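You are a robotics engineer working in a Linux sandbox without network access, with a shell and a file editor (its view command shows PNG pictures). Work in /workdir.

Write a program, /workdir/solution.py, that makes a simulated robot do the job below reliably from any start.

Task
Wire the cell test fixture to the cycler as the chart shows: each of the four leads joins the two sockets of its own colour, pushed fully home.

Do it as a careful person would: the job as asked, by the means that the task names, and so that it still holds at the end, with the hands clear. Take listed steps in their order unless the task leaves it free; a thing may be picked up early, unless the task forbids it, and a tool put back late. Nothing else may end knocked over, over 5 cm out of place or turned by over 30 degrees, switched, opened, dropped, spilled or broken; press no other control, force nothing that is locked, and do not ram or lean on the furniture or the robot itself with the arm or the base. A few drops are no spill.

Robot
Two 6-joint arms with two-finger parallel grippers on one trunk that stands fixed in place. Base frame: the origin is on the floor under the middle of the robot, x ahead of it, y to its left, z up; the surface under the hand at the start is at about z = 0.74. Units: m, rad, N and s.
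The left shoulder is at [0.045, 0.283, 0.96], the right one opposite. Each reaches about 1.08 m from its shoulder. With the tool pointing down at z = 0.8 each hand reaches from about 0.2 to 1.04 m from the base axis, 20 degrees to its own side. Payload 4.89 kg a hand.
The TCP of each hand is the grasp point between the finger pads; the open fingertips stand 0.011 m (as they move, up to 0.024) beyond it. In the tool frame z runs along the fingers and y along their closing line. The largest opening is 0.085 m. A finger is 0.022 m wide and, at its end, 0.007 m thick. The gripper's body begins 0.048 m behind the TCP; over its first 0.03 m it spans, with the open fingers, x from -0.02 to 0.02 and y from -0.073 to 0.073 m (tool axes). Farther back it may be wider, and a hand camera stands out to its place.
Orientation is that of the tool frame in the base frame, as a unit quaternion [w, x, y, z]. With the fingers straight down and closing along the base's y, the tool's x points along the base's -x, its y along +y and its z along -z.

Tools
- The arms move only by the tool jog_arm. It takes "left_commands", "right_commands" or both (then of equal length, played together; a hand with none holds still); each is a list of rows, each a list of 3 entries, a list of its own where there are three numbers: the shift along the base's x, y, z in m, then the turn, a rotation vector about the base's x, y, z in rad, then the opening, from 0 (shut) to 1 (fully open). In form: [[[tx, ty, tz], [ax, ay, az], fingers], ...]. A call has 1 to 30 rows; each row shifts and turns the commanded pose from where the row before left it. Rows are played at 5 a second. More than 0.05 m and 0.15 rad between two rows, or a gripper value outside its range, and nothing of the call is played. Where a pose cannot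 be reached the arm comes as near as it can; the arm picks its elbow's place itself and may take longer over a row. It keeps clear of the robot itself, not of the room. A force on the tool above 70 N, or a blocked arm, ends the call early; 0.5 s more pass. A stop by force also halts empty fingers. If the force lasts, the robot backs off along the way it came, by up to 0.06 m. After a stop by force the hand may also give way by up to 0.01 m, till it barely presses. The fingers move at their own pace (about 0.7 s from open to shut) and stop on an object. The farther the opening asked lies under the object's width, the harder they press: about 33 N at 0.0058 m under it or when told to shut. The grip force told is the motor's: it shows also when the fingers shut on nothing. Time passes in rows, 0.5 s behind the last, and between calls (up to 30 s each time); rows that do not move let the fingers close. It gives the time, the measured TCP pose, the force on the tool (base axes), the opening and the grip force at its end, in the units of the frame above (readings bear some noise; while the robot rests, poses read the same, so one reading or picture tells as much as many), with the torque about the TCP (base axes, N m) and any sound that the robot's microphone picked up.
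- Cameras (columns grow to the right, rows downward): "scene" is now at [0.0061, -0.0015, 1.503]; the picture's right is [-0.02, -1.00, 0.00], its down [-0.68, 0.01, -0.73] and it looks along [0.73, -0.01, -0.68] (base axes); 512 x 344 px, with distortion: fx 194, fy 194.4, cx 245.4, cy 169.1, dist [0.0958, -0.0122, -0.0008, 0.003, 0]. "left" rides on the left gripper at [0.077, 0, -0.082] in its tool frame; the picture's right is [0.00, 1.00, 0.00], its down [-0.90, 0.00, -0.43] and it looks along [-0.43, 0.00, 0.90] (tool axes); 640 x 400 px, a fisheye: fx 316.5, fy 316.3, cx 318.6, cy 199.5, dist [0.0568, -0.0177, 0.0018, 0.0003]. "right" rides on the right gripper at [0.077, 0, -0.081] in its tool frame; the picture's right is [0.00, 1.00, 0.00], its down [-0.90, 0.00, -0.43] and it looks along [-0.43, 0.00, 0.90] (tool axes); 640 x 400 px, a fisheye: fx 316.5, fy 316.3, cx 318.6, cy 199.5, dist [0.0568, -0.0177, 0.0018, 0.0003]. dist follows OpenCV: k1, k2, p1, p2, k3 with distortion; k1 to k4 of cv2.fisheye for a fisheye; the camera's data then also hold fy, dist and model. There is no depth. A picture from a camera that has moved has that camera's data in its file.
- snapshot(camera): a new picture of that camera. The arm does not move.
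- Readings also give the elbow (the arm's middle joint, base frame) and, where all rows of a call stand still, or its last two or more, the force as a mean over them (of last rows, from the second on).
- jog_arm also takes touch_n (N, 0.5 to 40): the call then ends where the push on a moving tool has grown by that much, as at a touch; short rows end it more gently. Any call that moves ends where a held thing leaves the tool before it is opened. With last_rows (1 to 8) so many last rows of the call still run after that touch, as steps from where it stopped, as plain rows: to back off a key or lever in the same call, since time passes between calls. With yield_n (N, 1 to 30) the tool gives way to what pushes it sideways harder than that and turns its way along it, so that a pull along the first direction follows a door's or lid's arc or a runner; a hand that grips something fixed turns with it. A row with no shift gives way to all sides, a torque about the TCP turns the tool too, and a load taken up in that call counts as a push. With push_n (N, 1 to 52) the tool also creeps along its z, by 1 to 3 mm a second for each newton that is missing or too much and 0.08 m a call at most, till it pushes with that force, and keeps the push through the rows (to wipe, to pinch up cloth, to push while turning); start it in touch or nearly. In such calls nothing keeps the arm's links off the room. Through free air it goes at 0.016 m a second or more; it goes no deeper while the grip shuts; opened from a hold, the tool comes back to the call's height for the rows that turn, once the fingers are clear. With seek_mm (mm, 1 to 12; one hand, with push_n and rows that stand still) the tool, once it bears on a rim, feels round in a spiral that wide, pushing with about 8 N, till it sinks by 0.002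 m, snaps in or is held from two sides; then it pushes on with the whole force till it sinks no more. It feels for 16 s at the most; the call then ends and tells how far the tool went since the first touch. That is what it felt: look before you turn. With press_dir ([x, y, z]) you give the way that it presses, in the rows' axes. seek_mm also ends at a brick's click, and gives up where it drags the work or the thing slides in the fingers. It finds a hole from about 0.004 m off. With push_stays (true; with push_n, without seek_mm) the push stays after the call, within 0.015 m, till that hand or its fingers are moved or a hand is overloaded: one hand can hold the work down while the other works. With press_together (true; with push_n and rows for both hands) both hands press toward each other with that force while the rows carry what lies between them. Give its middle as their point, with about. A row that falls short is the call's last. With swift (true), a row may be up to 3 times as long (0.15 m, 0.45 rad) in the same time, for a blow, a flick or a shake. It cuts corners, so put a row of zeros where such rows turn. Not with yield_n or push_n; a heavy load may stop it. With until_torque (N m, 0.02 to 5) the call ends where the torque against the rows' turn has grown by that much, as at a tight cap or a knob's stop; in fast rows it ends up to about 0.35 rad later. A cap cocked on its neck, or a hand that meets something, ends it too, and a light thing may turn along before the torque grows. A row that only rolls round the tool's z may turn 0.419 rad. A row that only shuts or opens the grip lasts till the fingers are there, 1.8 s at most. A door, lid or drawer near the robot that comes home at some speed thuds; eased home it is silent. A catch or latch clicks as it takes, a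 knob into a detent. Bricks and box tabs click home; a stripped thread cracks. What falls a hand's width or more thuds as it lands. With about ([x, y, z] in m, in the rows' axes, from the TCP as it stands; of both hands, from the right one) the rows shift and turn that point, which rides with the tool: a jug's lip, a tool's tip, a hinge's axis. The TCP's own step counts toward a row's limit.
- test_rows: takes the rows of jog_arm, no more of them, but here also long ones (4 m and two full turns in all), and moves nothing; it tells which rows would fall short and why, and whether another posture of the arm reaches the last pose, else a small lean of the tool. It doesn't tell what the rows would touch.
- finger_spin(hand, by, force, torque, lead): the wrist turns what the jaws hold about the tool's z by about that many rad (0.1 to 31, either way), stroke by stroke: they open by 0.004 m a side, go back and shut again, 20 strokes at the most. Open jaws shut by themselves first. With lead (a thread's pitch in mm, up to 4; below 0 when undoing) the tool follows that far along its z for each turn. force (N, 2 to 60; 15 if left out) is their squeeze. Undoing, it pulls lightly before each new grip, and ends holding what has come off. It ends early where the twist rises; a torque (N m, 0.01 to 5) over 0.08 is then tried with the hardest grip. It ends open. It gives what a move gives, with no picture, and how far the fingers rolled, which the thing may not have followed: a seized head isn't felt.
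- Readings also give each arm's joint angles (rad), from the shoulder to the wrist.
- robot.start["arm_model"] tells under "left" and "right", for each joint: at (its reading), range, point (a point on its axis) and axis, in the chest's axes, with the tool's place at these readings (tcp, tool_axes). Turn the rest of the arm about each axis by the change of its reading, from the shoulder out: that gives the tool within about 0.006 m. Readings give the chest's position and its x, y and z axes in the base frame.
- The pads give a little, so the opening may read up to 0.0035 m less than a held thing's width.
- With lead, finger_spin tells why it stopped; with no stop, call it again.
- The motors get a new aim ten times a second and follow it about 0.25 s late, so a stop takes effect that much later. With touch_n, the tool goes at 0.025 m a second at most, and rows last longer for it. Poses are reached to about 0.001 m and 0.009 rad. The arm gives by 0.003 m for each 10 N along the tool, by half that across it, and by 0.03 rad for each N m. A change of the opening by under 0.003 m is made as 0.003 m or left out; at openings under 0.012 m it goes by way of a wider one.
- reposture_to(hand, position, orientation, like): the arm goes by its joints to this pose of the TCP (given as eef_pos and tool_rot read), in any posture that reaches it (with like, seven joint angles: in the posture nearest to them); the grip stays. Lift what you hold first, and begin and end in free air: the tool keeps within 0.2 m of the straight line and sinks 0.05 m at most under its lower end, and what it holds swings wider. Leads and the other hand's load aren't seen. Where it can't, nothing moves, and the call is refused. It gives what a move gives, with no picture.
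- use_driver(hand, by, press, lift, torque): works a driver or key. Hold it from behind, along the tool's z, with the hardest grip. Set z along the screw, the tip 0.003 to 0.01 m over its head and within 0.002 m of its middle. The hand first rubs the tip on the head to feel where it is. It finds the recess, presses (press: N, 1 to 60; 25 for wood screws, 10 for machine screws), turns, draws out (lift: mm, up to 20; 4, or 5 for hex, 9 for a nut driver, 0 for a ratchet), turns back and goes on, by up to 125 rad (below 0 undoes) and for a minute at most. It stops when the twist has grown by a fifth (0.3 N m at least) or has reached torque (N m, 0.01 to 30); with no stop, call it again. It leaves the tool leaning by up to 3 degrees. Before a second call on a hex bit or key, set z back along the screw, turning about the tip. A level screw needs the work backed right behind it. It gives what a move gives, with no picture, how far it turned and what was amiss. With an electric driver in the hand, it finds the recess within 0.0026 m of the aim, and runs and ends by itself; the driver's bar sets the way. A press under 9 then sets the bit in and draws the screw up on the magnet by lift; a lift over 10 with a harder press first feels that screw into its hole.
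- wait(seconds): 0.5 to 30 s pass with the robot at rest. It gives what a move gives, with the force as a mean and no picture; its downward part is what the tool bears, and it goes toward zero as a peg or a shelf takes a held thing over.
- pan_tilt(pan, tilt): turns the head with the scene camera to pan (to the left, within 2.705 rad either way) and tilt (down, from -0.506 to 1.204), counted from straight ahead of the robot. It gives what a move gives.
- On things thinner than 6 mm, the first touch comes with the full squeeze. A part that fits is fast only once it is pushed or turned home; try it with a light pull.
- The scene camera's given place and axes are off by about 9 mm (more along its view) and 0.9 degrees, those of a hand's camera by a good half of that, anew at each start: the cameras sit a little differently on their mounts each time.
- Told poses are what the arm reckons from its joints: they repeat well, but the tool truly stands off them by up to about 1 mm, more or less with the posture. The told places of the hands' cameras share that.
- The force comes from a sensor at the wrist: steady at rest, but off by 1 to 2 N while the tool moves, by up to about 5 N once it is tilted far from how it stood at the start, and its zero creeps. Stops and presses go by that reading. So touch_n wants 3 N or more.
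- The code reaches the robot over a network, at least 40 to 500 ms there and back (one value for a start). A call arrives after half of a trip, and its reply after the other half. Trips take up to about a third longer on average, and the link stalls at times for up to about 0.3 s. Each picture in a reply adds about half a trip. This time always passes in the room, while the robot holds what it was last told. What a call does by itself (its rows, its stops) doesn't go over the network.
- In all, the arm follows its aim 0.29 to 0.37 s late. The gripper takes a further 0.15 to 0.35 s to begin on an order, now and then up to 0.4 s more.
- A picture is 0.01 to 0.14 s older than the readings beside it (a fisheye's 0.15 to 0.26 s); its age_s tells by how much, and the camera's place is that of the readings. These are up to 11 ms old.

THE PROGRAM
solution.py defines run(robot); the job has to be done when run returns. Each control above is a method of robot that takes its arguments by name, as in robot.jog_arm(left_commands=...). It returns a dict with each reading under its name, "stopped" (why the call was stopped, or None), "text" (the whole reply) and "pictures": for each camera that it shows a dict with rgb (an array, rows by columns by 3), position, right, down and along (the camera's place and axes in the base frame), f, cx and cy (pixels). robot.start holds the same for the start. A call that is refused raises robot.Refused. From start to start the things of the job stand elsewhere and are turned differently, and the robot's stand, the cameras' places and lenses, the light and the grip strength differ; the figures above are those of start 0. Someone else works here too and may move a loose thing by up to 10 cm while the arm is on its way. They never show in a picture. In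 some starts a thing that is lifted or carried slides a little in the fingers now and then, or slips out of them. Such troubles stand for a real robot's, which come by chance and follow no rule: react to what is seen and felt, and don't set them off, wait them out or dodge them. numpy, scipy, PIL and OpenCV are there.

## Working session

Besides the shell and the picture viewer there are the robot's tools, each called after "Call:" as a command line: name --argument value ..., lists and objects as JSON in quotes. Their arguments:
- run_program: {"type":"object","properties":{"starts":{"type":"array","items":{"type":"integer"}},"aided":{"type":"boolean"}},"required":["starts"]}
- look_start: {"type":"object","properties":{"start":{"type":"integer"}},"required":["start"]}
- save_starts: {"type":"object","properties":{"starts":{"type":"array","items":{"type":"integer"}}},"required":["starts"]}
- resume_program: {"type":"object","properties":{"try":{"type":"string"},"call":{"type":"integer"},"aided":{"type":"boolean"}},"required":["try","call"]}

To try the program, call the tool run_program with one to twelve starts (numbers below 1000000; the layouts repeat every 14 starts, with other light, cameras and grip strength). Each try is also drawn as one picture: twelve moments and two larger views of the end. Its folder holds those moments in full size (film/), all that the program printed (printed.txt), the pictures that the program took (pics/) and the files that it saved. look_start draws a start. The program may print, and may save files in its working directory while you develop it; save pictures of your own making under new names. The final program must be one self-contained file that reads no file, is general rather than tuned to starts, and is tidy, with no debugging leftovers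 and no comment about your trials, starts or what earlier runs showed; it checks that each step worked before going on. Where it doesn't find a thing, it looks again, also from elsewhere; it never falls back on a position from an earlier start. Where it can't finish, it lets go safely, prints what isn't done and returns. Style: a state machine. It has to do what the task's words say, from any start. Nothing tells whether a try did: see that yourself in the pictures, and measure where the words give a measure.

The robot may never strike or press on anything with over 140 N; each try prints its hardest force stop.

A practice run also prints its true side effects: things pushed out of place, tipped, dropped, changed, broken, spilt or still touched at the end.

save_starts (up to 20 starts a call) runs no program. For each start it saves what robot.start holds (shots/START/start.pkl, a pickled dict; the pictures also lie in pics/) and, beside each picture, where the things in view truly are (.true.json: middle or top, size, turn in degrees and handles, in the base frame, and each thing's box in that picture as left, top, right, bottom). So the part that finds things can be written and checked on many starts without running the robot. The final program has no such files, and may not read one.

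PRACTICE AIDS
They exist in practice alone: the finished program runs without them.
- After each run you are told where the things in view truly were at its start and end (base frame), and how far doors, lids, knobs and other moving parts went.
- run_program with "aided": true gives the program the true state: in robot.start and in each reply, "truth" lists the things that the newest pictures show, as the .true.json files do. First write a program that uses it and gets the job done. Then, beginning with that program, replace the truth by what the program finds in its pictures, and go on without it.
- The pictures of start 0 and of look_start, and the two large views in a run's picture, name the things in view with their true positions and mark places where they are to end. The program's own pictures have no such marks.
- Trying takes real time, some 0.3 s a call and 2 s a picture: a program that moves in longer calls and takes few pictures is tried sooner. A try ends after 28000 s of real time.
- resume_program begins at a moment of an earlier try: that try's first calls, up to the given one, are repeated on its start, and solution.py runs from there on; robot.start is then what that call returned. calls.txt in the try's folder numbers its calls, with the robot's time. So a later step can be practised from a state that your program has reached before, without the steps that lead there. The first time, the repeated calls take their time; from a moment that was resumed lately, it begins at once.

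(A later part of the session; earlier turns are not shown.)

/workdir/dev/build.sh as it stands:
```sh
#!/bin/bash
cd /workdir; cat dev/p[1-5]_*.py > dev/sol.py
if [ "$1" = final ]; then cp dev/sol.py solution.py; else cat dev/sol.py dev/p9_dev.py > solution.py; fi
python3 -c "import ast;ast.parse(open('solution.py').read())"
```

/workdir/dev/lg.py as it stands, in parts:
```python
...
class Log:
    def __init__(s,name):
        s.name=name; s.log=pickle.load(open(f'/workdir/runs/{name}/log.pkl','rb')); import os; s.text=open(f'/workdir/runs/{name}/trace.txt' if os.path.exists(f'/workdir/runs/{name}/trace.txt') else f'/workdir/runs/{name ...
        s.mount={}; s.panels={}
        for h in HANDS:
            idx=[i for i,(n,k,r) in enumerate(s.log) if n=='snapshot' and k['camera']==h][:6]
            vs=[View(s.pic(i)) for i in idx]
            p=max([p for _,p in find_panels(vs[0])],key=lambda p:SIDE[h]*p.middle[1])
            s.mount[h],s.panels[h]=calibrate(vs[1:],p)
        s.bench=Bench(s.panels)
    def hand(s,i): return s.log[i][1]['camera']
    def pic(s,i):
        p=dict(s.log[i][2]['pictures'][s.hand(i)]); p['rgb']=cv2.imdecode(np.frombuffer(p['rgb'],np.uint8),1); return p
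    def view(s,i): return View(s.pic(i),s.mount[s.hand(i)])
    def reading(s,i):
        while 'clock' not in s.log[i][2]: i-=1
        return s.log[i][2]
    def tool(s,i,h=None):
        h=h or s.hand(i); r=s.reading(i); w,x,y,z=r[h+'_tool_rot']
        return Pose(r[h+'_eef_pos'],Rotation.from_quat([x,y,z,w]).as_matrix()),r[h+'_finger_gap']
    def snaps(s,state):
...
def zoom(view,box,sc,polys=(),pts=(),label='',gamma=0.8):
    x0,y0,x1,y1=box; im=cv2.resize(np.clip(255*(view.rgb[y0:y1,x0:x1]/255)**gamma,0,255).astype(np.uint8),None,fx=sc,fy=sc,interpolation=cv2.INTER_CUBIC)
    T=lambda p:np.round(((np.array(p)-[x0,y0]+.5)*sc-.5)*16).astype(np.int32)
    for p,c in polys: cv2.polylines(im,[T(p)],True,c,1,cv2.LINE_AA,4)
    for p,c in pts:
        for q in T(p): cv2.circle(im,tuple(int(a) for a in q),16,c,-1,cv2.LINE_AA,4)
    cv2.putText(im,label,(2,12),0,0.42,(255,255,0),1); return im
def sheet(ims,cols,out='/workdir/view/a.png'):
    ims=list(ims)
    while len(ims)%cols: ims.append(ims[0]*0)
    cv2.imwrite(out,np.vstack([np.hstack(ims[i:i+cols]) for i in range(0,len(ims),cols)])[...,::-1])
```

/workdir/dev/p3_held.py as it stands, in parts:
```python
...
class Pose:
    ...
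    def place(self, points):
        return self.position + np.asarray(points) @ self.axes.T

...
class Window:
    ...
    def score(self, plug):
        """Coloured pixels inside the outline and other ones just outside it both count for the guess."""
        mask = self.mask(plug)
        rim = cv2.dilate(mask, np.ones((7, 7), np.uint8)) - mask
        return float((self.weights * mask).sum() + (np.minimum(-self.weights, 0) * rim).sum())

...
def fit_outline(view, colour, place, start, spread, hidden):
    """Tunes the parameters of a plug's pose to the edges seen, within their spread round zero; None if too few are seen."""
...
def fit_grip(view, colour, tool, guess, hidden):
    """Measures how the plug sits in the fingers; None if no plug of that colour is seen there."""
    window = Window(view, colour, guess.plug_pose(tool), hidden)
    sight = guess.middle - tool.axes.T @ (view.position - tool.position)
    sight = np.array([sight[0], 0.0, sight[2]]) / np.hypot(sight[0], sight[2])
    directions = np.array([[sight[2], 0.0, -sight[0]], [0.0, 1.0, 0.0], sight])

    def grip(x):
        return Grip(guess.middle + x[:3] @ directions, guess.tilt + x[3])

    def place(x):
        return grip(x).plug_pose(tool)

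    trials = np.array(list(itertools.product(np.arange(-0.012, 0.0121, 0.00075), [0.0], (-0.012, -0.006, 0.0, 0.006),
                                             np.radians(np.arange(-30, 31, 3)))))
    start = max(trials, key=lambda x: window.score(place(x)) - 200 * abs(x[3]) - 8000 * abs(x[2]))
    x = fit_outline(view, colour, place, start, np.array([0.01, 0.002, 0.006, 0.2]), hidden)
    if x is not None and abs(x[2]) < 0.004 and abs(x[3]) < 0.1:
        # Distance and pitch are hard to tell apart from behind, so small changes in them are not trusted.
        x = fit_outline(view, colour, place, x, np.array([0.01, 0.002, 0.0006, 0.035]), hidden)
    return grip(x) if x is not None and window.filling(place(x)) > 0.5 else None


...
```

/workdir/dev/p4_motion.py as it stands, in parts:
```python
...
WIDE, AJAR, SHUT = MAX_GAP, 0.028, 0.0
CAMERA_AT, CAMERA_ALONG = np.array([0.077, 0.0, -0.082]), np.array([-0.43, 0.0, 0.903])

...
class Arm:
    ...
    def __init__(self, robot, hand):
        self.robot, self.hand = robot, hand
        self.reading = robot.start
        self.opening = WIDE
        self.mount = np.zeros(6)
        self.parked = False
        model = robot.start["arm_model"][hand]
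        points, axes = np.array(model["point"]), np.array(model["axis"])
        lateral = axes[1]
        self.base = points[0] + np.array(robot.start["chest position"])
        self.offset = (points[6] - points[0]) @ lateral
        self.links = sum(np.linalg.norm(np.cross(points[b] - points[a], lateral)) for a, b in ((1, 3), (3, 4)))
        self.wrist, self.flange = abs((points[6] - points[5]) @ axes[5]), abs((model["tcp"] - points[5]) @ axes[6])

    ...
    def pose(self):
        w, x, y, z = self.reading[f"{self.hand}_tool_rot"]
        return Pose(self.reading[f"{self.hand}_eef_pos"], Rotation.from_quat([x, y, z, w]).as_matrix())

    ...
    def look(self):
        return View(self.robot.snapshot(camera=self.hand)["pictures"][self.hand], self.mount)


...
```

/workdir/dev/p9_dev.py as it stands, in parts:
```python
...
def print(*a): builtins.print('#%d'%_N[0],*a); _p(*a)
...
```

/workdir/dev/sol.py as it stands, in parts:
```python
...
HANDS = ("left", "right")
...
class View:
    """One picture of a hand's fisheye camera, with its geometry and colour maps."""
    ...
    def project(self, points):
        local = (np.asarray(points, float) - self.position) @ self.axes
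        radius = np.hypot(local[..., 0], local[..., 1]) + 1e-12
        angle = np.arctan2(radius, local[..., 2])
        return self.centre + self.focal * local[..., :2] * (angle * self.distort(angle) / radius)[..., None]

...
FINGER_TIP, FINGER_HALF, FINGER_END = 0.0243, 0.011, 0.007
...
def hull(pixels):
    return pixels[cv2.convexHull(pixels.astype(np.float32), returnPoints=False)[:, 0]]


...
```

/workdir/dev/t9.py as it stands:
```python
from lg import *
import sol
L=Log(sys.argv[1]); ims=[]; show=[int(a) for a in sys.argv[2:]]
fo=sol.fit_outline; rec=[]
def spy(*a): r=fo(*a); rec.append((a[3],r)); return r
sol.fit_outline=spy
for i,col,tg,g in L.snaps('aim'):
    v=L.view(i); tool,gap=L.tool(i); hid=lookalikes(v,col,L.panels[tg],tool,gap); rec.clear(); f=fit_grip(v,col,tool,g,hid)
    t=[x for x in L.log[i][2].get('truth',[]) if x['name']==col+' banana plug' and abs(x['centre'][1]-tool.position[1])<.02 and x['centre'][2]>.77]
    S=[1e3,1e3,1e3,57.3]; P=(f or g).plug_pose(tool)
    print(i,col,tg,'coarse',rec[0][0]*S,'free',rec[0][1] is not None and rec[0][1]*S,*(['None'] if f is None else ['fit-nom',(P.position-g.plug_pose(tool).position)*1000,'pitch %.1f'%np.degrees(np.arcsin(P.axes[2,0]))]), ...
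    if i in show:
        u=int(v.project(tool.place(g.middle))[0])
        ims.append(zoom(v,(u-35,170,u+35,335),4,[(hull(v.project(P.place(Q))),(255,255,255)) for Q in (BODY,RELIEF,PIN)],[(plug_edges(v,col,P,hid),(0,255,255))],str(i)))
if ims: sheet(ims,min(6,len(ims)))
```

View /workdir/view/a.png

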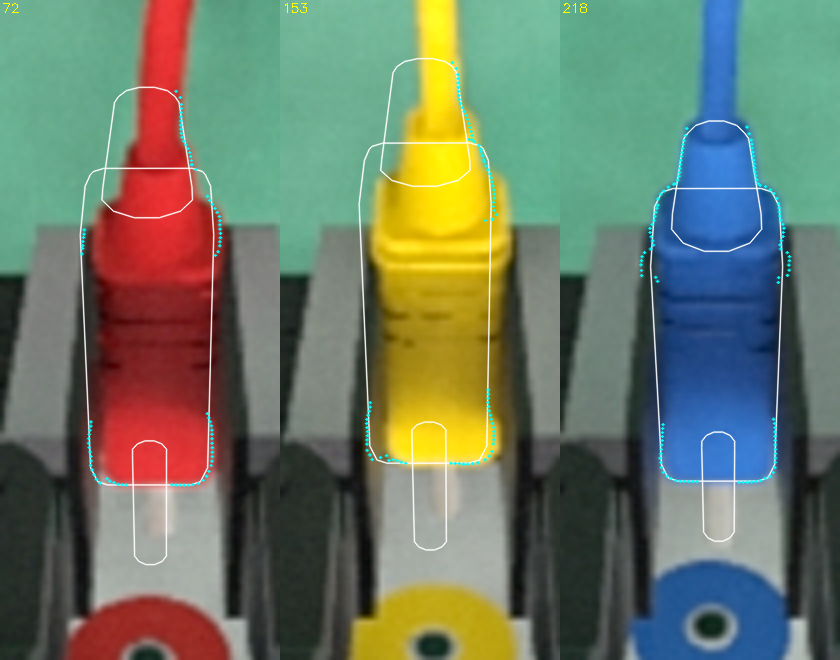

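```bash
cd /workdir; python3 - <<'EOF'
s=open('dev/p3_held.py').read()
old=s[s.index("    trials = np.array(list(itertools.product(np.arange(-0.012"):s.index("    x = fit_outline(view, colour, place, start, np.array([0.01, 0.002, 0.006, 0.2])")]
new='''    sideways = max(np.arange(-0.004, 0.0041, 0.0004), key=lambda y: window.score(place(np.array([0.0, y, 0.0, 0.0]))))
    trials = np.array(list(itertools.product(np.arange(-0.012, 0.0121, 0.00075), [sideways], (-0.012, -0.006, 0.0, 0.006),
                                             np.radians(np.arange(-30, 31, 3)))))
    start = max(trials, key=lambda x: window.score(place(x)) - 200 * abs(x[3]) - 8000 * abs(x[2]))
'''
s=s.replace(old,new)
s=s.replace("np.array([0.01, 0.002, 0.006, 0.2])","np.array([0.01, 0.004, 0.006, 0.2])").replace("np.array([0.01, 0.002, 0.0006, 0.035])","np.array([0.01, 0.004, 0.0006, 0.035])")
open('dev/p3_held.py','w').write(s)
EOF
dev/build.sh; cd dev; for r in 012_start141 012_start144 012_start146 011_start0 011_start9; do echo $r; python3 t9.py $r; done; python3 t9.py 012_start145 70 72 77 151 153 218
```

```text
012_start141
38 red left coarse [ 0.8  0.  -6.   0. ] free [ 1.  -0.2 -1.2  0.4] fit-nom [-0.6 -0.1 -0.8] pitch 0.1
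59 red right coarse [-3.   1.6  0.   0. ] free [-3.1  1.4  4.1  0.6] fit-nom [ 5.1  1.4 -0. ] pitch -0.3
81 black right coarse [ 3.   0.8  0.  -3. ] free [ 2.9  0.9  0.2 -4.9] fit-nom [-2.1  0.8 -2.1] pitch 1.6
112 black left coarse [ 0.  0.  0. -3.] free [ 0.2 -0.2  0.6 -3.8] fit-nom [-0.2 -0.3 -0.1] pitch 1.7
132 blue left coarse [ 0.8 -0.4  0.   0. ] free [ 0.9 -0.2  0.2  0.1] fit-nom [-0.6 -0.2 -0.7] pitch 0.1
153 blue right coarse [ 0.8  1.6 -6.   0. ] free [ 0.8  1.5  0.3 -4. ] fit-nom [-0.6  1.4 -0.6] pitch 1.3
198 yellow right coarse [  0.8   0.8 -12.    3. ] free [ 1.1  1.5 -2.5  1.5] fit-nom [-0.8  1.7 -0.8] pitch -0.3
219 yellow left coarse [ -0.7  -0.4 -12.    6. ] free [-0.6 -0.2  0.3  0.2] fit-nom [ 0.4 -0.2  0.4] pitch -0.4
012_start144
38 red left coarse [ 0.   0.4 -6.   3. ] free [0.4 0.4 0.1 0.4] fit-nom [-0.2  0.3 -0.3] pitch -0.1
58 red right coarse [ 1.5  0.8 -6.   0. ] free [ 1.5  1.  -1.1 -0.6] fit-nom [-1.   0.9 -1.1] pitch 0.5
78 black right coarse [1.5 0.8 0.  0. ] free [ 1.6  0.7 -0.1 -0.7] fit-nom [-1.1  0.7 -1.1] pitch 0.5
125 black left coarse [-0.7  0.4  0.   3. ] free [-1.   0.1  1.7  3.1] fit-nom [0.9 0.  0.6] pitch -3.0
145 blue left coarse [0.8 0.  0.  0. ] free [ 0.5  0.2  0.4 -0.2] fit-nom [-0.3  0.2 -0.4] pitch -0.0
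166 blue right coarse [ 0.8  0.8  0.  -3. ] free [ 0.8  1.   0.1 -1.3] fit-nom [-0.5  1.1 -0.6] pitch 0.4
186 yellow right coarse [  1.5   1.2 -12.    3. ] free [ 1.7  0.5 -2.2 -0.4] fit-nom [-1.2  0.4 -1.3] pitch 0.8
209 yellow left coarse [ -0.7   0.  -12.    3. ] free [-0.4 -0.  -0.2 -0.3] fit-nom [ 0.2 -0.   0.3] pitch 0.1
012_start146
38 red left coarse [ 0.8  0.  -6.  -3. ] free [ 0.6  0.1 -0.9 -2.7] fit-nom [-0.5  0.1 -0.5] pitch 0.9
71 red right coarse [ 0.  -0.8 -6.   3. ] free [ 0.6 -0.9  0.6  1.1] fit-nom [-0.4 -0.9 -0.5] pitch -0.7
90 black right coarse [-0.7 -0.4  0.   0. ] free [-1.6 -1.   3.3  1.1] fit-nom [ 1.2 -1.1  1.1] pitch -2.1
113 black left coarse [ 0.  0.  0. -3.] free [-0.4  0.   0.1 -1.3] fit-nom [0.2 0.1 0.3] pitch 0.7
133 blue left coarse [ 0.  0.  0. -3.] free [ 0.1  0.1 -0.2 -1.3] fit-nom [-0.1  0.1 -0.1] pitch 0.8
152 yellow left coarse [  0.8   0.8 -12.    3. ] free [ 1.1  0.1 -2.2 -0.3] fit-nom [-0.9  0.  -0.8] pitch 1.0
175 yellow right coarse [-11.2   0.8   0.    0. ] free [-12.    0.8  -0.5  -4.6] fit-nom [8.  0.7 8.6] pitch 0.3
177 yellow right coarse [-12.    0.4  -6.    0. ] free [-12.1   0.2  -4.6   4. ] fit-nom [ 4.5  0.2 12.2] pitch -1.5
183 yellow right coarse [ -9.   0. -12.  15.] free [-8.5  0.1 -6.5 14.2] fit-nom [ 0.6  0.  10.7] pitch -11.7
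185 yellow right coarse [-12.   0. -12.   0.] free [-10.9   0.3  -8.9   6.7] fit-nom [-3.1  0.3 13.8] pitch 9.6
199 yellow right coarse [ -1.5  -0.8 -12.    3. ] free [-0.6 -0.7  1.1 -2.1] fit-nom [ 0.4 -0.7  0.4] pitch 0.4
220 blue right coarse [ 0.8 -0.8  0.   0. ] free [ 0.6 -1.   1.7 -0.7] fit-nom [-0.3 -1.  -0.4] pitch -0.3
011_start0
37 black right coarse [-1.5 -0.4  0.   0. ] free [-2.1 -0.5  1.2  0.1] fit-nom [ 1.5 -0.5  1.5] pitch -0.6 fit-truth [ 1.9 -0.2  0.3] 0
58 black left coarse [0.8 0.  0.  0. ] free [ 0.2 -0.1  1.3 -0.2] fit-nom [-0.1 -0.1 -0.2] pitch -0.6 fit-truth [-0.4 -0.3 -1. ] 0
77 red left coarse [ 0.  0. -6.  0.] free [0.3 0.  0.  0.6] fit-nom [-0.2  0.  -0.3] pitch -0.3 fit-truth [-1.  -0.5 -0.6] 0
111 red right coarse [0. 0. 0. 0.] free [0. 0. 0. 0.] fit-nom [-0.  0.  0.] pitch 0.2 fit-truth [ 2.7  0.5 -0.2] 0
131 yellow right coarse [-1.5 -0.4 -6.   0. ] free [-1.1 -0.4 -0.4 -0.7] fit-nom [ 0.7 -0.4  0.8] pitch 0.3 fit-truth [ 2.7 -0.3  0.3] 1
153 yellow left coarse [  0.8  -0.8 -12.    3. ] free [ 1.6 -0.4 -1.9 -0.1] fit-nom [-1.2 -0.4 -1.3] pitch 0.5 fit-truth [ 0.9 -0.9 -2. ] 0
173 blue left coarse [ 0.8  0.  -6.   3. ] free [ 0.5  0.1 -1.8  0.7] fit-nom [-0.4  0.1 -0.4] pitch 0.5 fit-truth [-0.6 -0.  -1. ] 0
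194 blue right coarse [ 0.  -0.4  0.  -3. ] free [-0.5 -0.4  0.7 -1.2] fit-nom [ 0.3 -0.3  0.3] pitch 0.3 fit-truth [ 2.8 -0.4  0.2] 0
011_start9
38 red left coarse [ 0.  -0.4 -6.   0. ] free [ 0.2 -0.4  0.   0.4] fit-nom [-0.1 -0.4 -0.2] pitch -0.4 fit-truth [ 0.6 -0.4 -0.1] 0
71 red right coarse [ 0.   1.6 -6.  -6. ] free [-1.   1.7  0.8 -1.4] fit-nom [0.7 1.7 0.8] pitch -0.0 fit-truth [1.8 2.  0.7] 0
90 black right coarse [  1.5   0.8   0.  -21. ] free [  1.2   0.4  -5.8 -15.1] fit-nom [-5.5  0.4  2.2] pitch 15.2 fit-truth [-4.7 -0.   2.3] 0
124 black left coarse [ 0.  -0.4  0.   0. ] free [-0.4 -0.7  2.3 -0. ] fit-nom [ 0.4 -0.7  0.3] pitch -1.2 fit-truth [ 0.6 -1.   0.2] 0
143 blue left coarse [ 0.8 -0.4 -6.   3. ] free [ 0.3 -0.3 -0.   0.1] fit-nom [-0.2 -0.3 -0.3] pitch -0.1 fit-truth [ 1.   0.2 -0.8] 0
164 blue right coarse [-0.7  2.   0.   0. ] free [-0.9  1.7  1.7 -0.9] fit-nom [0.7 1.7 0.7] pitch 0.0 fit-truth [1.9 1.8 0.6] 0
185 yellow right coarse [ 0.8  1.2 -6.   0. ] free [ 1.   1.4 -1.4 -0. ] fit-nom [-0.8  1.5 -0.7] pitch 0.7 fit-truth [ 2.9  1.7 -1.3] 0
206 yellow left coarse [  1.5  -1.2 -12.    0. ] free [ 1.9 -0.6 -3.1  0. ] fit-nom [-1.4 -0.6 -1.4] pitch 0.2 fit-truth [ 2.6 -0.8 -2. ] -1
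38 red left coarse [ 0.8  0.  -6.   0. ] free [ 0.5 -0.  -1.4 -0.3] fit-nom [-0.5 -0.1 -0.4] pitch 0.9
70 red right coarse [-0.7  2.   0.   0. ] free [-0.3  2.   2.1  0.3] fit-nom [0.3 2.  0.2] pitch -0.7
72 red right coarse [-0.7  2.   0.   0. ] free [-0.4  1.8  0.8  1.7] fit-nom [0.3 1.8 0.2] pitch -6.6
77 red right coarse [0. 2. 0. 0.] free [0.1 1.8 1.  2.8] fit-nom [-0.1  1.7 -0.2] pitch -7.3
79 red right coarse [0. 2. 0. 0.] free [0.2 1.8 1.8 2.4] fit-nom [-0.1  1.7 -0.3] pitch 3.1
100 black right coarse [1.5 1.2 0.  0. ] free [1.  1.8 1.  0.6] fit-nom [-0.6  1.8 -0.8] pitch -0.7
120 black left coarse [ 0.  0.  0. -3.] free [-0.4 -0.  -1.6 -2.4] fit-nom [-0.  -0.1  0.3] pitch 2.0
151 yellow right coarse [  1.5   2.4 -12.    0. ] free [ 2.   1.9 -0.2 -0.1] fit-nom [-1.3  1.9 -1.5] pitch -0.0
153 yellow right coarse [  0.8   2.4 -12.    0. ] free [ 1.6  2.  -0.5 -0.4] fit-nom [-1.2  1.9 -1.1] pitch -6.0
177 yellow left coarse [  0.8   0.  -12.    3. ] free [ 0.8 -0.3 -2.4 -0.2] fit-nom [-0.7 -0.3 -0.6] pitch 0.8
197 blue left coarse [ 0.  0.  0. -3.] free [-0.   0.  -0.7 -0.8] fit-nom [-0.1 -0.   0. ] pitch 1.0
218 blue right coarse [ 0.   1.6  0.  -3. ] free [-0.1  1.6  1.9 -4.4] fit-nom [0.1 1.6 0.2] pitch 0.5
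```

View /workdir/view/a.png

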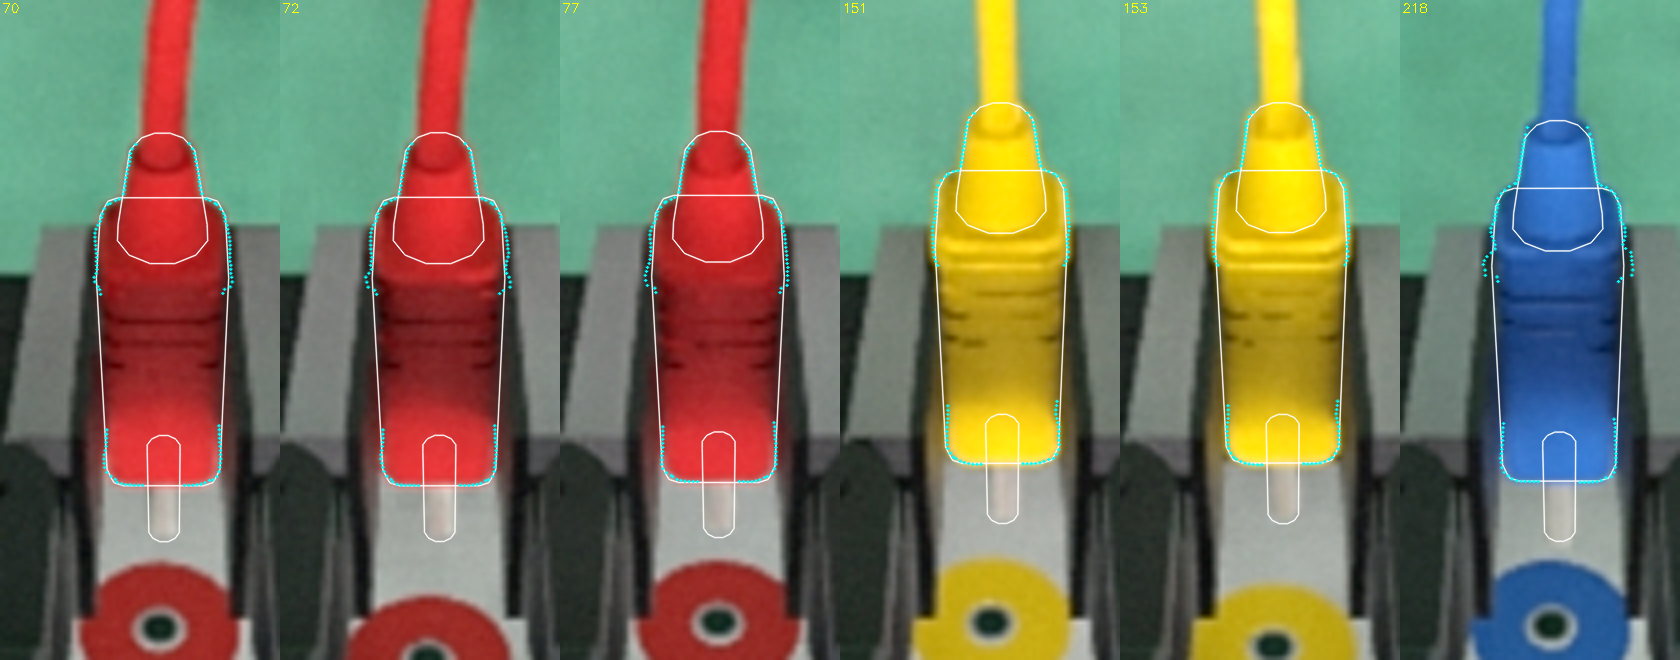

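```bash
cd /workdir/dev; cat > t14.py <<'EOF'
from lg import *
ims=[]
for name in ['012_start145','012_start146','011_start9']:
    L=Log(name)
    for h in HANDS:
        i=[j for j,*_ in L.snaps('approach') if L.hand(j)==h][0]
        v=L.view(i); tool,gap=L.tool(i)
        polys=[(hull(v.project(tool.place(list(itertools.product((-FINGER_HALF,FINGER_HALF),(s*gap/2,s*(gap/2+FINGER_END)),(FINGER_TIP,FINGER_TIP-0.01)))))),(255,255,0)) for s in (-1,1)]
        ims.append(zoom(v,(245,205,395,295),4,polys,label=f'{name} {h} {gap}',gamma=0.7))
sheet(ims,2)
EOF
python3 t14.py
```

```text
(no output)
```

View /workdir/view/a.png

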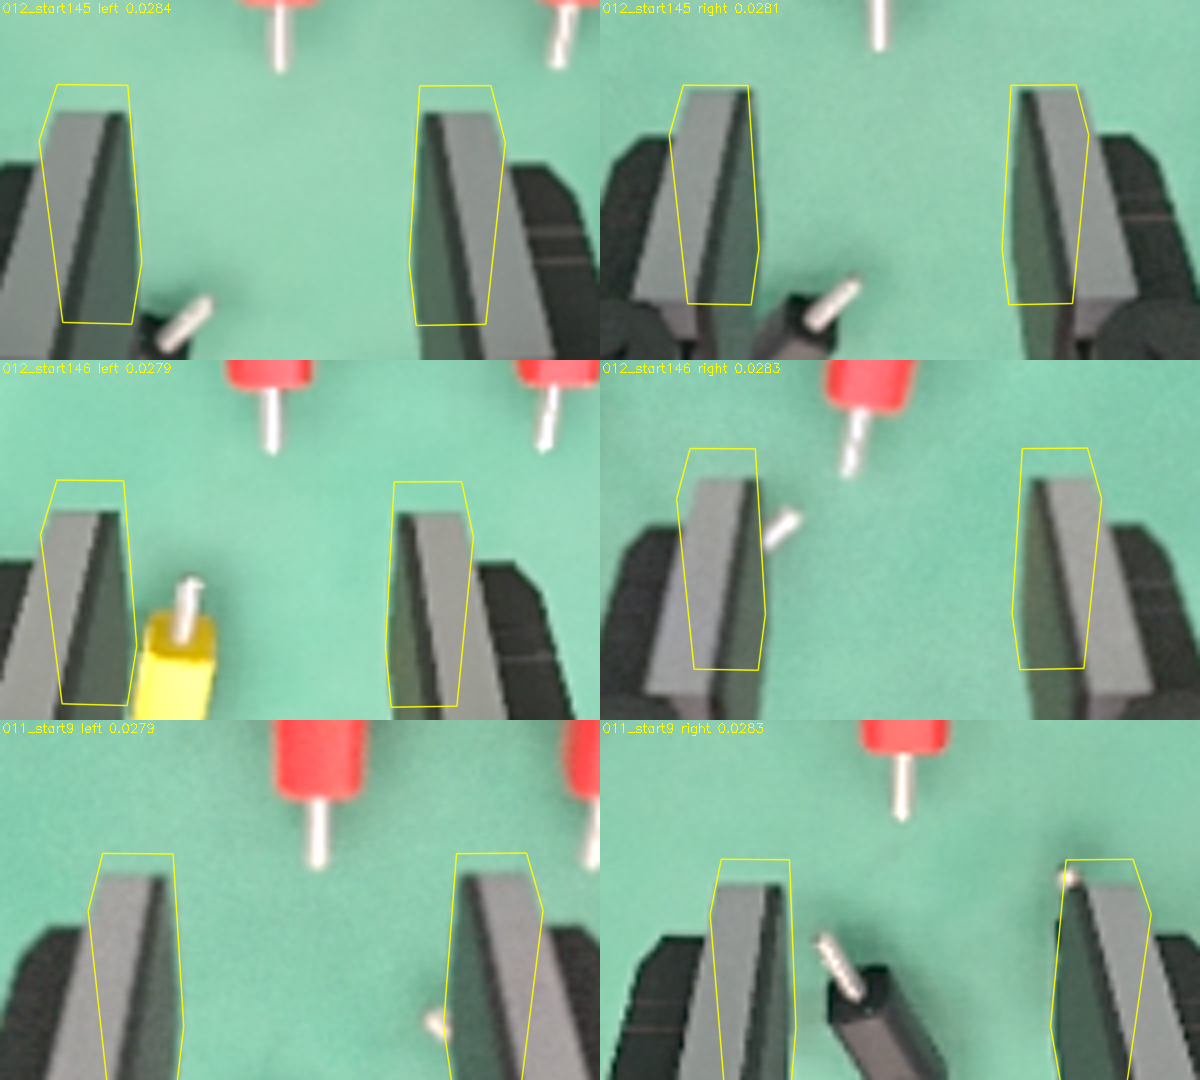

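```bash
cd /workdir/dev; cat > t15.py <<'EOF'
from lg import *
np.set_printoptions(precision=2)
for name in sys.argv[1:]:
    L=Log(name); print(name, {h:L.mount[h]*[1e3,1e3,1e3,57.3,57.3,57.3] for h in HANDS})
    print([k for k in L.log[L.snaps('aim')[0][0]][2]])
    for i,col,tg,g in L.snaps('aim')+L.snaps('approach')[:4]:
        v=L.view(i); tool,gap=L.tool(i); h=L.hand(i)
        rel=tool.axes.T@(v.told[0]-tool.position); R=tool.axes.T@v.told[1]
        print(i,h,rel*1000,R[:,2]*57.3, R[:,0]*57.3)
EOF
python3 t15.py 012_start145
```

```text
012_start145 {'left': array([ 2.58,  1.1 ,  1.48, -0.86, -0.07, -0.07]), 'right': array([ 0.71,  3.21, -9.39, -0.21,  0.24,  0.09])}
['stopped', 'text', 'taken', 'pictures']
38 left [ 76.91  -0.46 -81.87] [-24.65   0.03  51.72] [-0.07 57.3  -0.07]
70 right [ 76.95   1.88 -81.8 ] [-24.59  -0.06  51.75] [ 0.04 57.3   0.08]
72 right [ 76.68   1.43 -81.57] [-24.61   0.04  51.74] [ 0.07 57.3  -0.01]
77 right [ 77.13   1.39 -81.49] [-24.66   0.05  51.72] [ 0.13 57.3   0.01]
79 right [ 76.84   1.46 -81.44] [-24.55   0.11  51.77] [ 0.05 57.3  -0.1 ]
100 right [ 76.93   1.6  -81.89] [-24.63   0.06  51.74] [ 0.06 57.3  -0.03]
120 left [ 76.85  -0.29 -82.13] [-24.56   0.    51.77] [ 0.01 57.3   0.  ]
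151 right [ 76.66   1.62 -81.35] [-24.58   0.07  51.76] [ 0.03 57.3  -0.06]
153 right [ 76.59   1.81 -81.92] [-24.58   0.02  51.76] [-0.05 57.3  -0.05]
177 left [ 76.8   -0.73 -82.2 ] [-24.54   0.09  51.78] [ 0.04 57.3  -0.09]
197 left [ 76.88  -0.42 -81.85] [-24.62   0.03  51.74] [ 0.08 57.3   0.01]
218 right [ 76.61   1.56 -81.47] [-24.61  -0.06  51.75] [-0.02 57.3   0.05]
32 left [ 76.16  -0.19 -81.76] [-24.64  -0.02  51.73] [ 0.01 57.3   0.03]
51 left [ 76.68   0.08 -81.8 ] [-24.65   0.03  51.73] [ 0.1  57.3   0.02]
64 right [ 78.24   0.37 -82.3 ] [-24.6    0.07  51.75] [ 0.06 57.3  -0.05]
93 right [ 75.15   0.49 -81.2 ] [-24.65   0.12  51.73] [ 0.01 57.3  -0.12]
```

```bash
cd /workdir/dev; cat > t15.py <<'EOF'
from lg import *
np.set_printoptions(precision=2)
for name in sys.argv[1:]:
    L=Log(name)
    for h in HANDS:
        idx=[i for i,(n,k,r) in enumerate(L.log) if n=='snapshot' and k['camera']==h]
        A=[];y=[]
        for i in idx:
            p=L.log[i][2]['pictures'][h]; tool,_=L.tool(i)
            A.append(np.c_[tool.axes,np.eye(3)]); y.append(np.array(p['position'])-tool.position)
        A=np.vstack(A);y=np.concatenate(y)*1000
        # z of tool and z of base are nearly confounded: weak prior
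        P=np.c_[np.eye(3),np.zeros((3,3))]*0.05
        x=np.linalg.lstsq(np.vstack([A,P]),np.r_[y,0.05*np.array([77,0,-82])],rcond=None)[0]; r=(A@x-y).reshape(-1,3)
        s=L.log[0][2]; p=s['pictures'][h]
        print(name,h,len(idx),'c',x[:3],'b',x[3:],'rms',r.std(0),'max',abs(r).max(0),'start',(np.array(p['position'])-s[h+'_eef_pos'])*1000)
print(L.log[idx[0]][2]['text'],L.log[idx[0]][2]['taken'], {k:v for k,v in L.log[idx[0]][2]['pictures'][h].items() if k!='rgb'})
EOF
python3 t15.py 012_start145 012_start146 012_start141 012_start144 011_start9 011_start0
```

```text
012_start145 left 29 c [ 76.9    0.03 -81.11] b [-0.1  -0.35  0.83] rms [0.18 0.25 0.21] max [0.42 0.52 0.45] start [-77.   -0.5  82. ]
012_start145 right 29 c [ 76.9   -0.13 -81.5 ] b [0.19 1.67 0.19] rms [0.18 0.18 0.2 ] max [0.44 0.43 0.34] start [-76.5   1.5  81.8]
012_start146 left 28 c [ 76.9   -0.02 -81.43] b [-0.13  0.22  0.48] rms [0.24 0.16 0.22] max [0.98 0.53 0.55] start [-77.1   0.2  81.5]
012_start146 right 31 c [ 76.85   0.02 -81.53] b [ 0.69 -1.01  0.11] rms [0.19 0.19 0.21] max [0.51 0.39 0.5 ] start [-76.2  -1.   81.6]
012_start141 left 24 c [ 76.93   0.04 -81.83] b [ 0.12 -0.41  0.21] rms [0.16 0.14 0.2 ] max [0.38 0.3  0.47] start [-77.   -0.5  82.1]
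012_start141 right 32 c [ 76.91  -0.06 -81.39] b [-0.21  1.51  0.34] rms [0.16 0.16 0.16] max [0.41 0.41 0.32] start [-77.1   1.6  81.7]
012_start144 left 24 c [ 76.96   0.02 -81.4 ] b [ 0.35 -0.16  0.59] rms [0.17 0.13 0.2 ] max [0.33 0.32 0.41] start [-76.6   0.   82. ]
012_start144 right 31 c [ 76.89  -0.01 -81.51] b [-1.42  0.76  0.24] rms [0.18 0.17 0.16] max [0.43 0.36 0.37] start [-78.    1.   81.8]
011_start9 left 26 c [ 76.92   0.04 -81.48] b [-0.02 -0.36  0.53] rms [0.15 0.18 0.16] max [0.37 0.39 0.34] start [-76.9  -0.4  82.1]
011_start9 right 29 c [ 76.77   0.09 -81.61] b [-0.26  1.62  0.18] rms [0.16 0.19 0.16] max [0.35 0.47 0.36] start [-77.2   1.9  81.7]
011_start0 left 26 c [ 76.96  -0.   -81.41] b [-0.21  0.2   0.49] rms [0.13 0.15 0.17] max [0.3  0.32 0.43] start [-76.8   0.1  82.3]
011_start0 right 27 c [ 76.88  -0.04 -81.39] b [ 1.4  -0.73  0.32] rms [0.12 0.18 0.18] max [0.29 0.46 0.41] start [-75.6  -0.7  81.7]
taken  {'position': array([ 0.53, -0.15,  1.04]), 'right': array([0., 1., 0.]), 'down': array([ 0.6, -0. ,  0.8]), 'along': array([ 0.8,  0. , -0.6]), 'f': 316.5, 'cx': 318.6, 'cy': 199.5, 'fy': 316.3, 'dist': array([ 0.06, -0.02,  0.  ,  0.  ]), 'model': 'fisheye', 'age_s': 0.215}
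```

```bash
cd /workdir; python3 - <<'EOF'
s=open('dev/p4_motion.py').read()
s=s.replace("CAMERA_AT, CAMERA_ALONG = np.array([0.077, 0.0, -0.082])","CAMERA_AT, CAMERA_ALONG = np.array([0.0769, 0.0, -0.0815])")
s=s.replace('''        self.parked = False
        model = robot''','''        self.parked = False
        # The camera's told place and the arm's reading differ by a steady shift; pictures follow the reading.
        self.camera_shift = self.pose.place(CAMERA_AT) - robot.start["pictures"][hand]["position"]
        model = robot''')
s=s.replace('''        return View(self.robot.snapshot(camera=self.hand)["pictures"][self.hand], self.mount)''','''        picture = self.robot.snapshot(camera=self.hand)["pictures"][self.hand]
        return View({**picture, "position": picture["position"] + self.camera_shift}, self.mount)''')
open('dev/p4_motion.py','w').write(s)
s=open('dev/lg.py').read()
s=s.replace("        s.mount={}; s.panels={}\n","        s.mount={}; s.panels={}; s.shift={h:s.tool(0,h)[0].place(CAMERA_AT)-s.log[0][2]['pictures'][h]['position'] for h in HANDS}\n")
s=s.replace("np.uint8),1); return p","np.uint8),1); p['position']=p['position']+s.shift[s.hand(i)]; return p")
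open('dev/lg.py','w').write(s)
EOF
dev/build.sh; cd dev; for r in 012_start141 012_start145 012_start146 011_start0 011_start9; do echo $r; python3 t9.py $r | cut -c1-170; done; python3 t14.py
```

```text
012_start141
38 red left coarse [ 0.8  0.4 -6.   0. ] free [ 1.3  0.2 -1.   0.4] fit-nom [-0.8  0.2 -1.1] pitch -0.0
59 red right coarse [-3.  0.  0.  0.] free [-3.  -0.2  4.2  0.7] fit-nom [ 5.2 -0.2 -0.1] pitch -0.4
81 black right coarse [ 3.  -0.8  0.  -3. ] free [ 2.9 -0.7  0.4 -4.8] fit-nom [-2.  -0.8 -2. ] pitch 1.5
112 black left coarse [ 0.8  0.   0.  -3. ] free [ 0.5  0.1  0.9 -3.7] fit-nom [-0.4  0.1 -0.3] pitch 1.4
132 blue left coarse [1.5 0.  0.  0. ] free [1.2 0.2 0.5 0.2] fit-nom [-0.8  0.2 -0.9] pitch -0.1
153 blue right coarse [ 0.8  0.   0.  -3. ] free [ 0.8 -0.1  0.7 -4.1] fit-nom [-0.6 -0.2 -0.6] pitch 1.2
198 yellow right coarse [  0.8  -0.8 -12.    6. ] free [ 1.1 -0.1 -2.2  1.9] fit-nom [-0.8  0.1 -0.8] pitch -0.4
219 yellow left coarse [ -0.7   0.  -12.    6. ] free [-0.3  0.1  0.6  0.4] fit-nom [0.2 0.1 0.2] pitch -0.6
012_start145
38 red left coarse [ 0.8  0.4 -6.   0. ] free [ 0.8  0.5 -1.1 -0.2] fit-nom [-0.6  0.4 -0.6] pitch 0.8
70 red right coarse [ 0.   0.4 -6.   3. ] free [-0.1  0.5 -0.5  2.7] fit-nom [ 0.1  0.6 -0. ] pitch -0.7
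72 red right coarse [0.  0.4 0.  0. ] free [-0.1  0.3  1.   1.5] fit-nom [0.1 0.3 0. ] pitch -6.5
77 red right coarse [0.  0.4 0.  0. ] free [0.4 0.3 0.7 2.9] fit-nom [-0.3  0.2 -0.4] pitch -7.3
79 red right coarse [0.  0.4 0.  3. ] free [0.5 0.3 2.  2.1] fit-nom [-0.3  0.2 -0.5] pitch 3.3
100 black right coarse [1.5 0.4 0.  3. ] free [1.2 0.3 1.2 0.4] fit-nom [-0.7  0.3 -1. ] pitch -0.7
120 black left coarse [ 0.   0.4  0.  -3. ] free [-0.2  0.5 -1.4 -2.2] fit-nom [-0.1  0.4  0.1] pitch 1.8
151 yellow right coarse [  1.5   0.8 -12.    3. ] free [ 2.2  0.4 -0.1 -0.1] fit-nom [-1.5  0.4 -1.7] pitch 0.0
153 yellow right coarse [  1.5   0.  -12.    3. ] free [ 1.9  0.4 -0.5 -0.3] fit-nom [-1.4  0.4 -1.2] pitch -6.0
177 yellow left coarse [  0.8   0.8 -12.    3. ] free [ 1.1  0.2 -2.2 -0.1] fit-nom [-0.8  0.2 -0.7] pitch 0.7
197 blue left coarse [ 0.8  0.4 -6.   0. ] free [ 0.2  0.5 -0.7 -0.5] fit-nom [-0.2  0.5 -0.2] pitch 0.8
218 blue right coarse [ 0.  0.  0. -3.] free [ 0.1  0.1  1.7 -4.3] fit-nom [-0.1  0.1 -0. ] pitch 0.6
012_start146
38 red left coarse [ 0.  0. -6.  0.] free [ 0.5 -0.1 -0.9 -2.4] fit-nom [-0.4 -0.1 -0.4] pitch 0.9
71 red right coarse [ 0.8  0.  -6.   3. ] free [ 1.2 -0.1  0.3  1. ] fit-nom [-0.9 -0.1 -0.9] pitch -0.5
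90 black right coarse [-0.7  0.   0.   3. ] free [-1.1 -0.2  2.5  1.6] fit-nom [ 0.9 -0.2  0.7] pitch -1.9
113 black left coarse [ 0.  0.  0. -3.] free [-0.5 -0.2  0.1 -1.2] fit-nom [ 0.3 -0.2  0.4] pitch 0.6
133 blue left coarse [0. 0. 0. 0.] free [0. 0. 0. 0.] fit-nom [0. 0. 0.] pitch 0.1
152 yellow left coarse [  0.8   0.4 -12.    3. ] free [ 1.  -0.1 -2.  -0.3] fit-nom [-0.8 -0.2 -0.7] pitch 1.0
175 yellow right coarse [-10.5   2.    0.    0. ] free [-11.5   1.9   1.2  -8.4] None
177 yellow right coarse [-12.    1.6   0.   -6. ] free [-11.8   1.4  -1.3   0.4] fit-nom [7.7 1.3 9.1] pitch 2.6
183 yellow right coarse [-8.2  1.2 -6.   9. ] free [-7.8  0.9 -6.  12.3] fit-nom [0.5 0.9 9.8] pitch -9.7
185 yellow right coarse [-10.5   1.6   0.    0. ] free [-9.8  1.8 -1.2  3.6] fit-nom [4.6 2.2 9.1] pitch 16.2
199 yellow right coarse [ -0.7   0.  -12.    3. ] free [-0.   0.1  0.8 -2.1] fit-nom [0.  0.1 0. ] pitch 0.6
220 blue right coarse [1.5 0.  0.  0. ] free [ 1.1 -0.2  1.4 -0.9] fit-nom [-0.7 -0.2 -0.8] pitch -0.1
011_start0
37 black right coarse [-0.7  0.   0.   0. ] free [-1.2  0.2  0.5  0.1] fit-nom [0.8 0.2 0.8] pitch -0.2 fit-truth [ 1.2  0.5 -0.4] 0
58 black left coarse [0.8 0.  0.  3. ] free [ 0.6 -0.   1.6 -0.1] fit-nom [-0.3 -0.  -0.5] pitch -0.9 fit-truth [-0.7 -0.2 -1.3] 0
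77 red left coarse [ 0.8  0.  -6.   3. ] free [ 0.7  0.1 -0.1  1.3] fit-nom [-0.4  0.1 -0.6] pitch -0.5 fit-truth [-1.2 -0.4 -0.9] 0
111 red right coarse [ 0.8  0.8 -6.   3. ] free [ 1.   0.7 -0.9  0.4] fit-nom [-0.7  0.7 -0.7] pitch 0.4 fit-truth [ 1.9  1.2 -1. ] 0
131 yellow right coarse [ -0.7   0.4 -12.    3. ] free [-0.1  0.3 -1.1 -0.9] fit-nom [-0.   0.3  0.1] pitch 0.6 fit-truth [ 2.   0.4 -0.4] 1
153 yellow left coarse [  1.5  -0.8 -12.    3. ] free [ 2.  -0.4 -1.6 -0.1] fit-nom [-1.4 -0.3 -1.6] pitch 0.4 fit-truth [ 0.7 -0.9 -2.3] 0
173 blue left coarse [ 1.5  0.  -6.   0. ] free [ 0.9  0.1 -1.4  0.7] fit-nom [-0.6  0.1 -0.7] pitch 0.4 fit-truth [-0.8  0.  -1.4] 0
194 blue right coarse [ 0.8  0.4  0.  -3. ] free [ 0.6  0.3  0.1 -1.4] fit-nom [-0.4  0.3 -0.4] pitch 0.5 fit-truth [ 2.1  0.3 -0.5] 0
011_start9
38 red left coarse [ 0.  0. -6.  3.] free [ 0.5 -0.  -0.2  1.3] fit-nom [-0.3 -0.  -0.4] pitch -0.5 fit-truth [ 0.3  0.  -0.4] 0
71 red right coarse [ 0.  -0.4 -6.  -6. ] free [-1.  -0.2  0.9 -1.5] fit-nom [ 0.8 -0.2  0.9] pitch -0.1 fit-truth [1.8 0.1 0.7] 0
90 black right coarse [  1.5   0.    0.  -21. ] free [  1.   -1.3  -3.7 -15.5] fit-nom [-3.7 -1.2  1.3] pitch 15.6 fit-truth [-2.9 -1.6  1.3] 0
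124 black left coarse [ 0.  -0.4  0.   3. ] free [-0.  -0.3  2.3  0.2] fit-nom [ 0.2 -0.3 -0. ] pitch -1.4 fit-truth [ 0.4 -0.6 -0.1] 0
143 blue left coarse [ 0.8  0.  -6.   3. ] free [0.7 0.1 0.1 0.3] fit-nom [-0.4  0.1 -0.6] pitch -0.2 fit-truth [ 0.7  0.6 -1.1] 0
164 blue right coarse [-0.7  0.   0.   0. ] free [-1.  -0.2  2.  -0.9] fit-nom [ 0.7 -0.2  0.7] pitch -0.1 fit-truth [ 1.9 -0.1  0.6] 0
185 yellow right coarse [ 0.8 -0.4 -6.   0. ] free [ 1.  -0.5 -1.1 -0.1] fit-nom [-0.7 -0.5 -0.7] pitch 0.6 fit-truth [ 3.  -0.2 -1.3] 0
206 yellow left coarse [  1.5  -0.8 -12.    0. ] free [ 2.3 -0.2 -2.9  0.2] fit-nom [-1.7 -0.2 -1.7] pitch 0.1 fit-truth [ 2.4 -0.4 -2.3] -1
```

View /workdir/view/a.png

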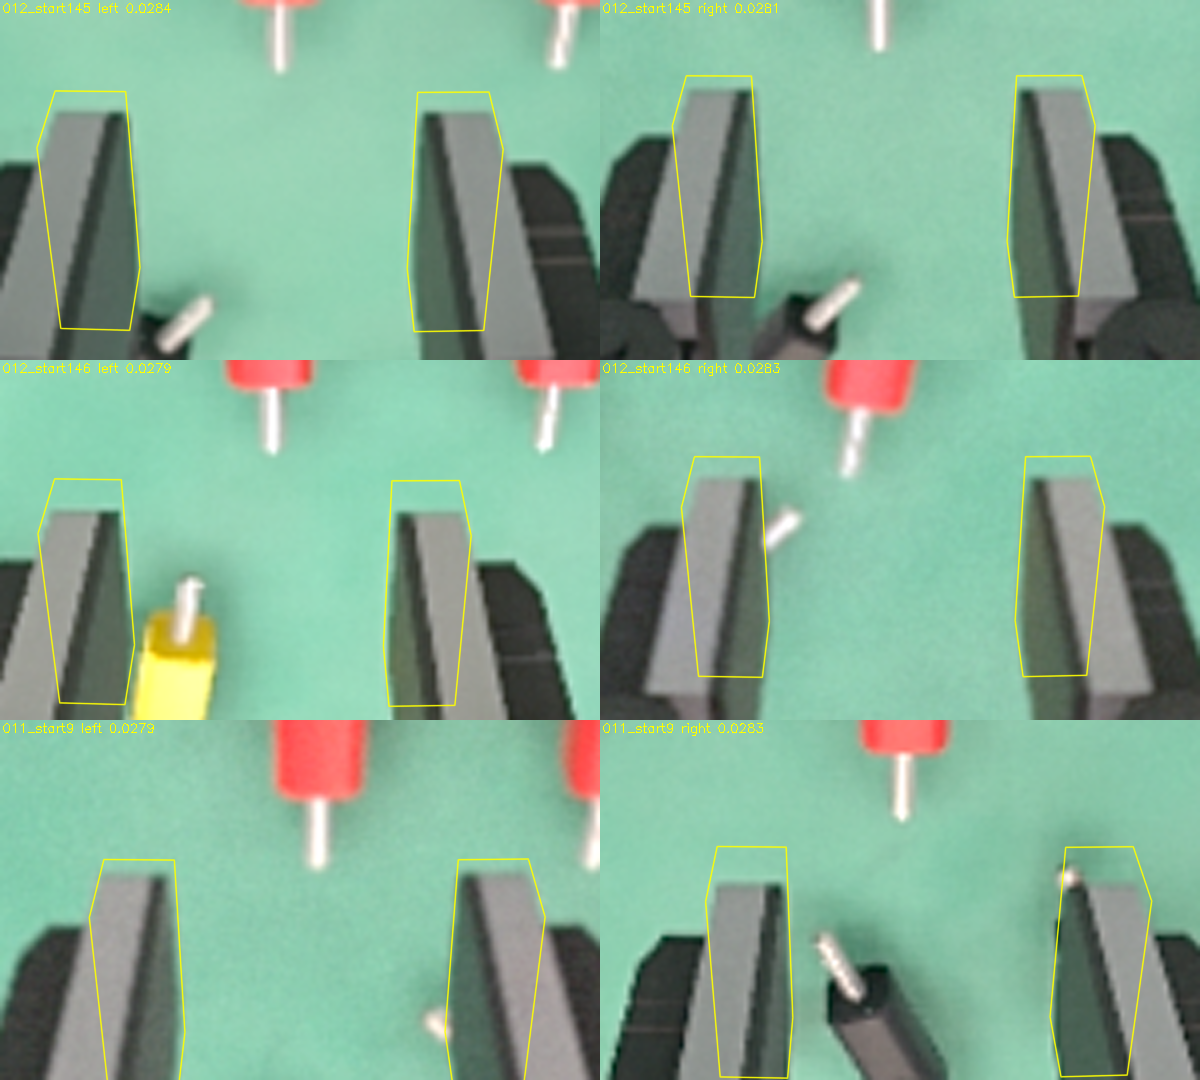

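```bash
cd /workdir/dev; python3 t9.py 011_start9 90 124 >/dev/null; cp ../view/a.png ../view/b.png; python3 t9.py 012_start146 175 177 183 185 >/dev/null; python3 -c "
import cv2,numpy as np
cv2.imwrite('../view/a.png',np.hstack([cv2.imread('../view/b.png'),cv2.imread('../view/a.png')]))"; awk '/#16[4-9]|#17[0-9]|#18[0-9]|#19[0-9]/' ../runs/012_start146/printed.txt | sed "s/'press_dir': '', 'about': ''//" | cut -c1-170
```

```text
  [choose #166] yellow right->right at [669.3 124. ] yaw 65 sc 0.87 | along -8 twist 0 tilt 11 lean 0 cost 3.0 clut 1 land 50 retreat 35
  [approach #168] yellow right->right at [670.3 122.5] yaw 65 sc 0.92 | along -8 twist 0 tilt 11 lean 0 cost 3.0 clut 1 land -20 retreat 35
    #170 380s r {'touch_n': 4} [0.6569, 0.0941, 0.7658] [0.7, 0.6, 2.3] 0.0279 row 9 (right hand): touch
    #171 381s r {'touch_n': 6} [0.665, 0.1115, 0.7701] [1.1, -1.0, 1.2] 0.0279 
    #173 385s r {'touch_n': 9} [0.6507, 0.0799, 0.7722] [0.9, 1.3, -0.5] 0.0131 
  [take #173] grip [-6.6  0.  26.4] tilt 11.0 gap 13.1
    #174 397s r {'touch_n': 9} [0.7798, -0.0307, 0.8097] [-0.5, 1.1, 0.7] 0.0127 
  [carry #174] 
    #176 399s r {'touch_n': 9} [0.777, -0.0308, 0.7943] [0.2, 1.4, 0.6] 0.0127 
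  [aim #176] grip [-11.5   0.1  11.2] tilt 13.6 gap 12.7 hole [0.  0.4 0. ]
  [aim #177] grip [-11.5   0.1  11.2] tilt 13.6 gap 12.7 hole [0.  0.  0.2]
    #178 401s r {'touch_n': 9} [0.7827, -0.0314, 0.7927] [-0.8, 2.3, 0.8] 0.0131 row 3 (right hand): touch
    #179 402s r {'touch_n': 9} [0.7827, -0.0315, 0.7931] [-0.9, 2.6, 0.7] 0.0131 row 1 (right hand): touch
    #180 403s r {'touch_n': 10} [0.7825, -0.0311, 0.7931] [-0.6, 2.3, 0.1] 0.0131 row 5 (right hand): touch
    #181 421s r {'push_n': 12, 'seek_mm': 5, 'press_dir': ''} [0.785, -0.0289, 0.7886] [-6.5, -1.4, 0.8] [-0.12, 0.12, -0.11] tilt 13.1 0.0131 
  [enter #181] depth -17.2
  [withdraw #182] 
    #184 424s r {'touch_n': 9} [0.7763, -0.032, 0.7939] [-0.7, 1.9, -0.8] 0.0131 
  [aim #184] grip [-8.3  0.1 14.4] tilt 27.1 gap 13.1 hole [0.  0.2 0. ]
  [aim #185] grip [-5.6  0.3 16.7] tilt 37.5 gap 13.1 hole [0.  0.6 0.2]
    #186 436s r {'touch_n': 9} [0.7204, 0.1089, 0.7833] [0.0, 0.6, 0.9] 0.0127 
  [relay #186] 
    #187 437s r {'touch_n': 4} [0.7207, 0.109, 0.7762] [-0.5, 0.9, -0.4] 0.0127 row 4 (right hand): touch
  [set_down #188] 
  [choose #191] yellow right->right at [724.8 139.5] yaw 52 sc 0.97 | along -8 twist 0 tilt 11 lean 0 cost 0.0 clut 0 land 0 retreat 0
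  [approach #193] yellow right->right at [725.8 139.5] yaw 50 sc 1.03 | along -8 twist 0 tilt 11 lean 0 cost 0.0 clut 0 land 0 retreat 0
    #195 454s r {'touch_n': 4} [0.7181, 0.1305, 0.7653] [-0.2, 0.3, 1.5] 0.0276 row 9 (right hand): touch
  [take #197] grip [-7.5 -0.  21.7] tilt 11.0 gap 13.1
    #198 468s r {'touch_n': 9} [0.7791, -0.0313, 0.8054] [-1.1, 1.2, 0.4] 0.0127 
  [carry #198] 
  [aim #199] grip [-7.9 -0.7 21.4] tilt 10.7 gap 12.7 hole [ 0.   0.4 -0.2]
```

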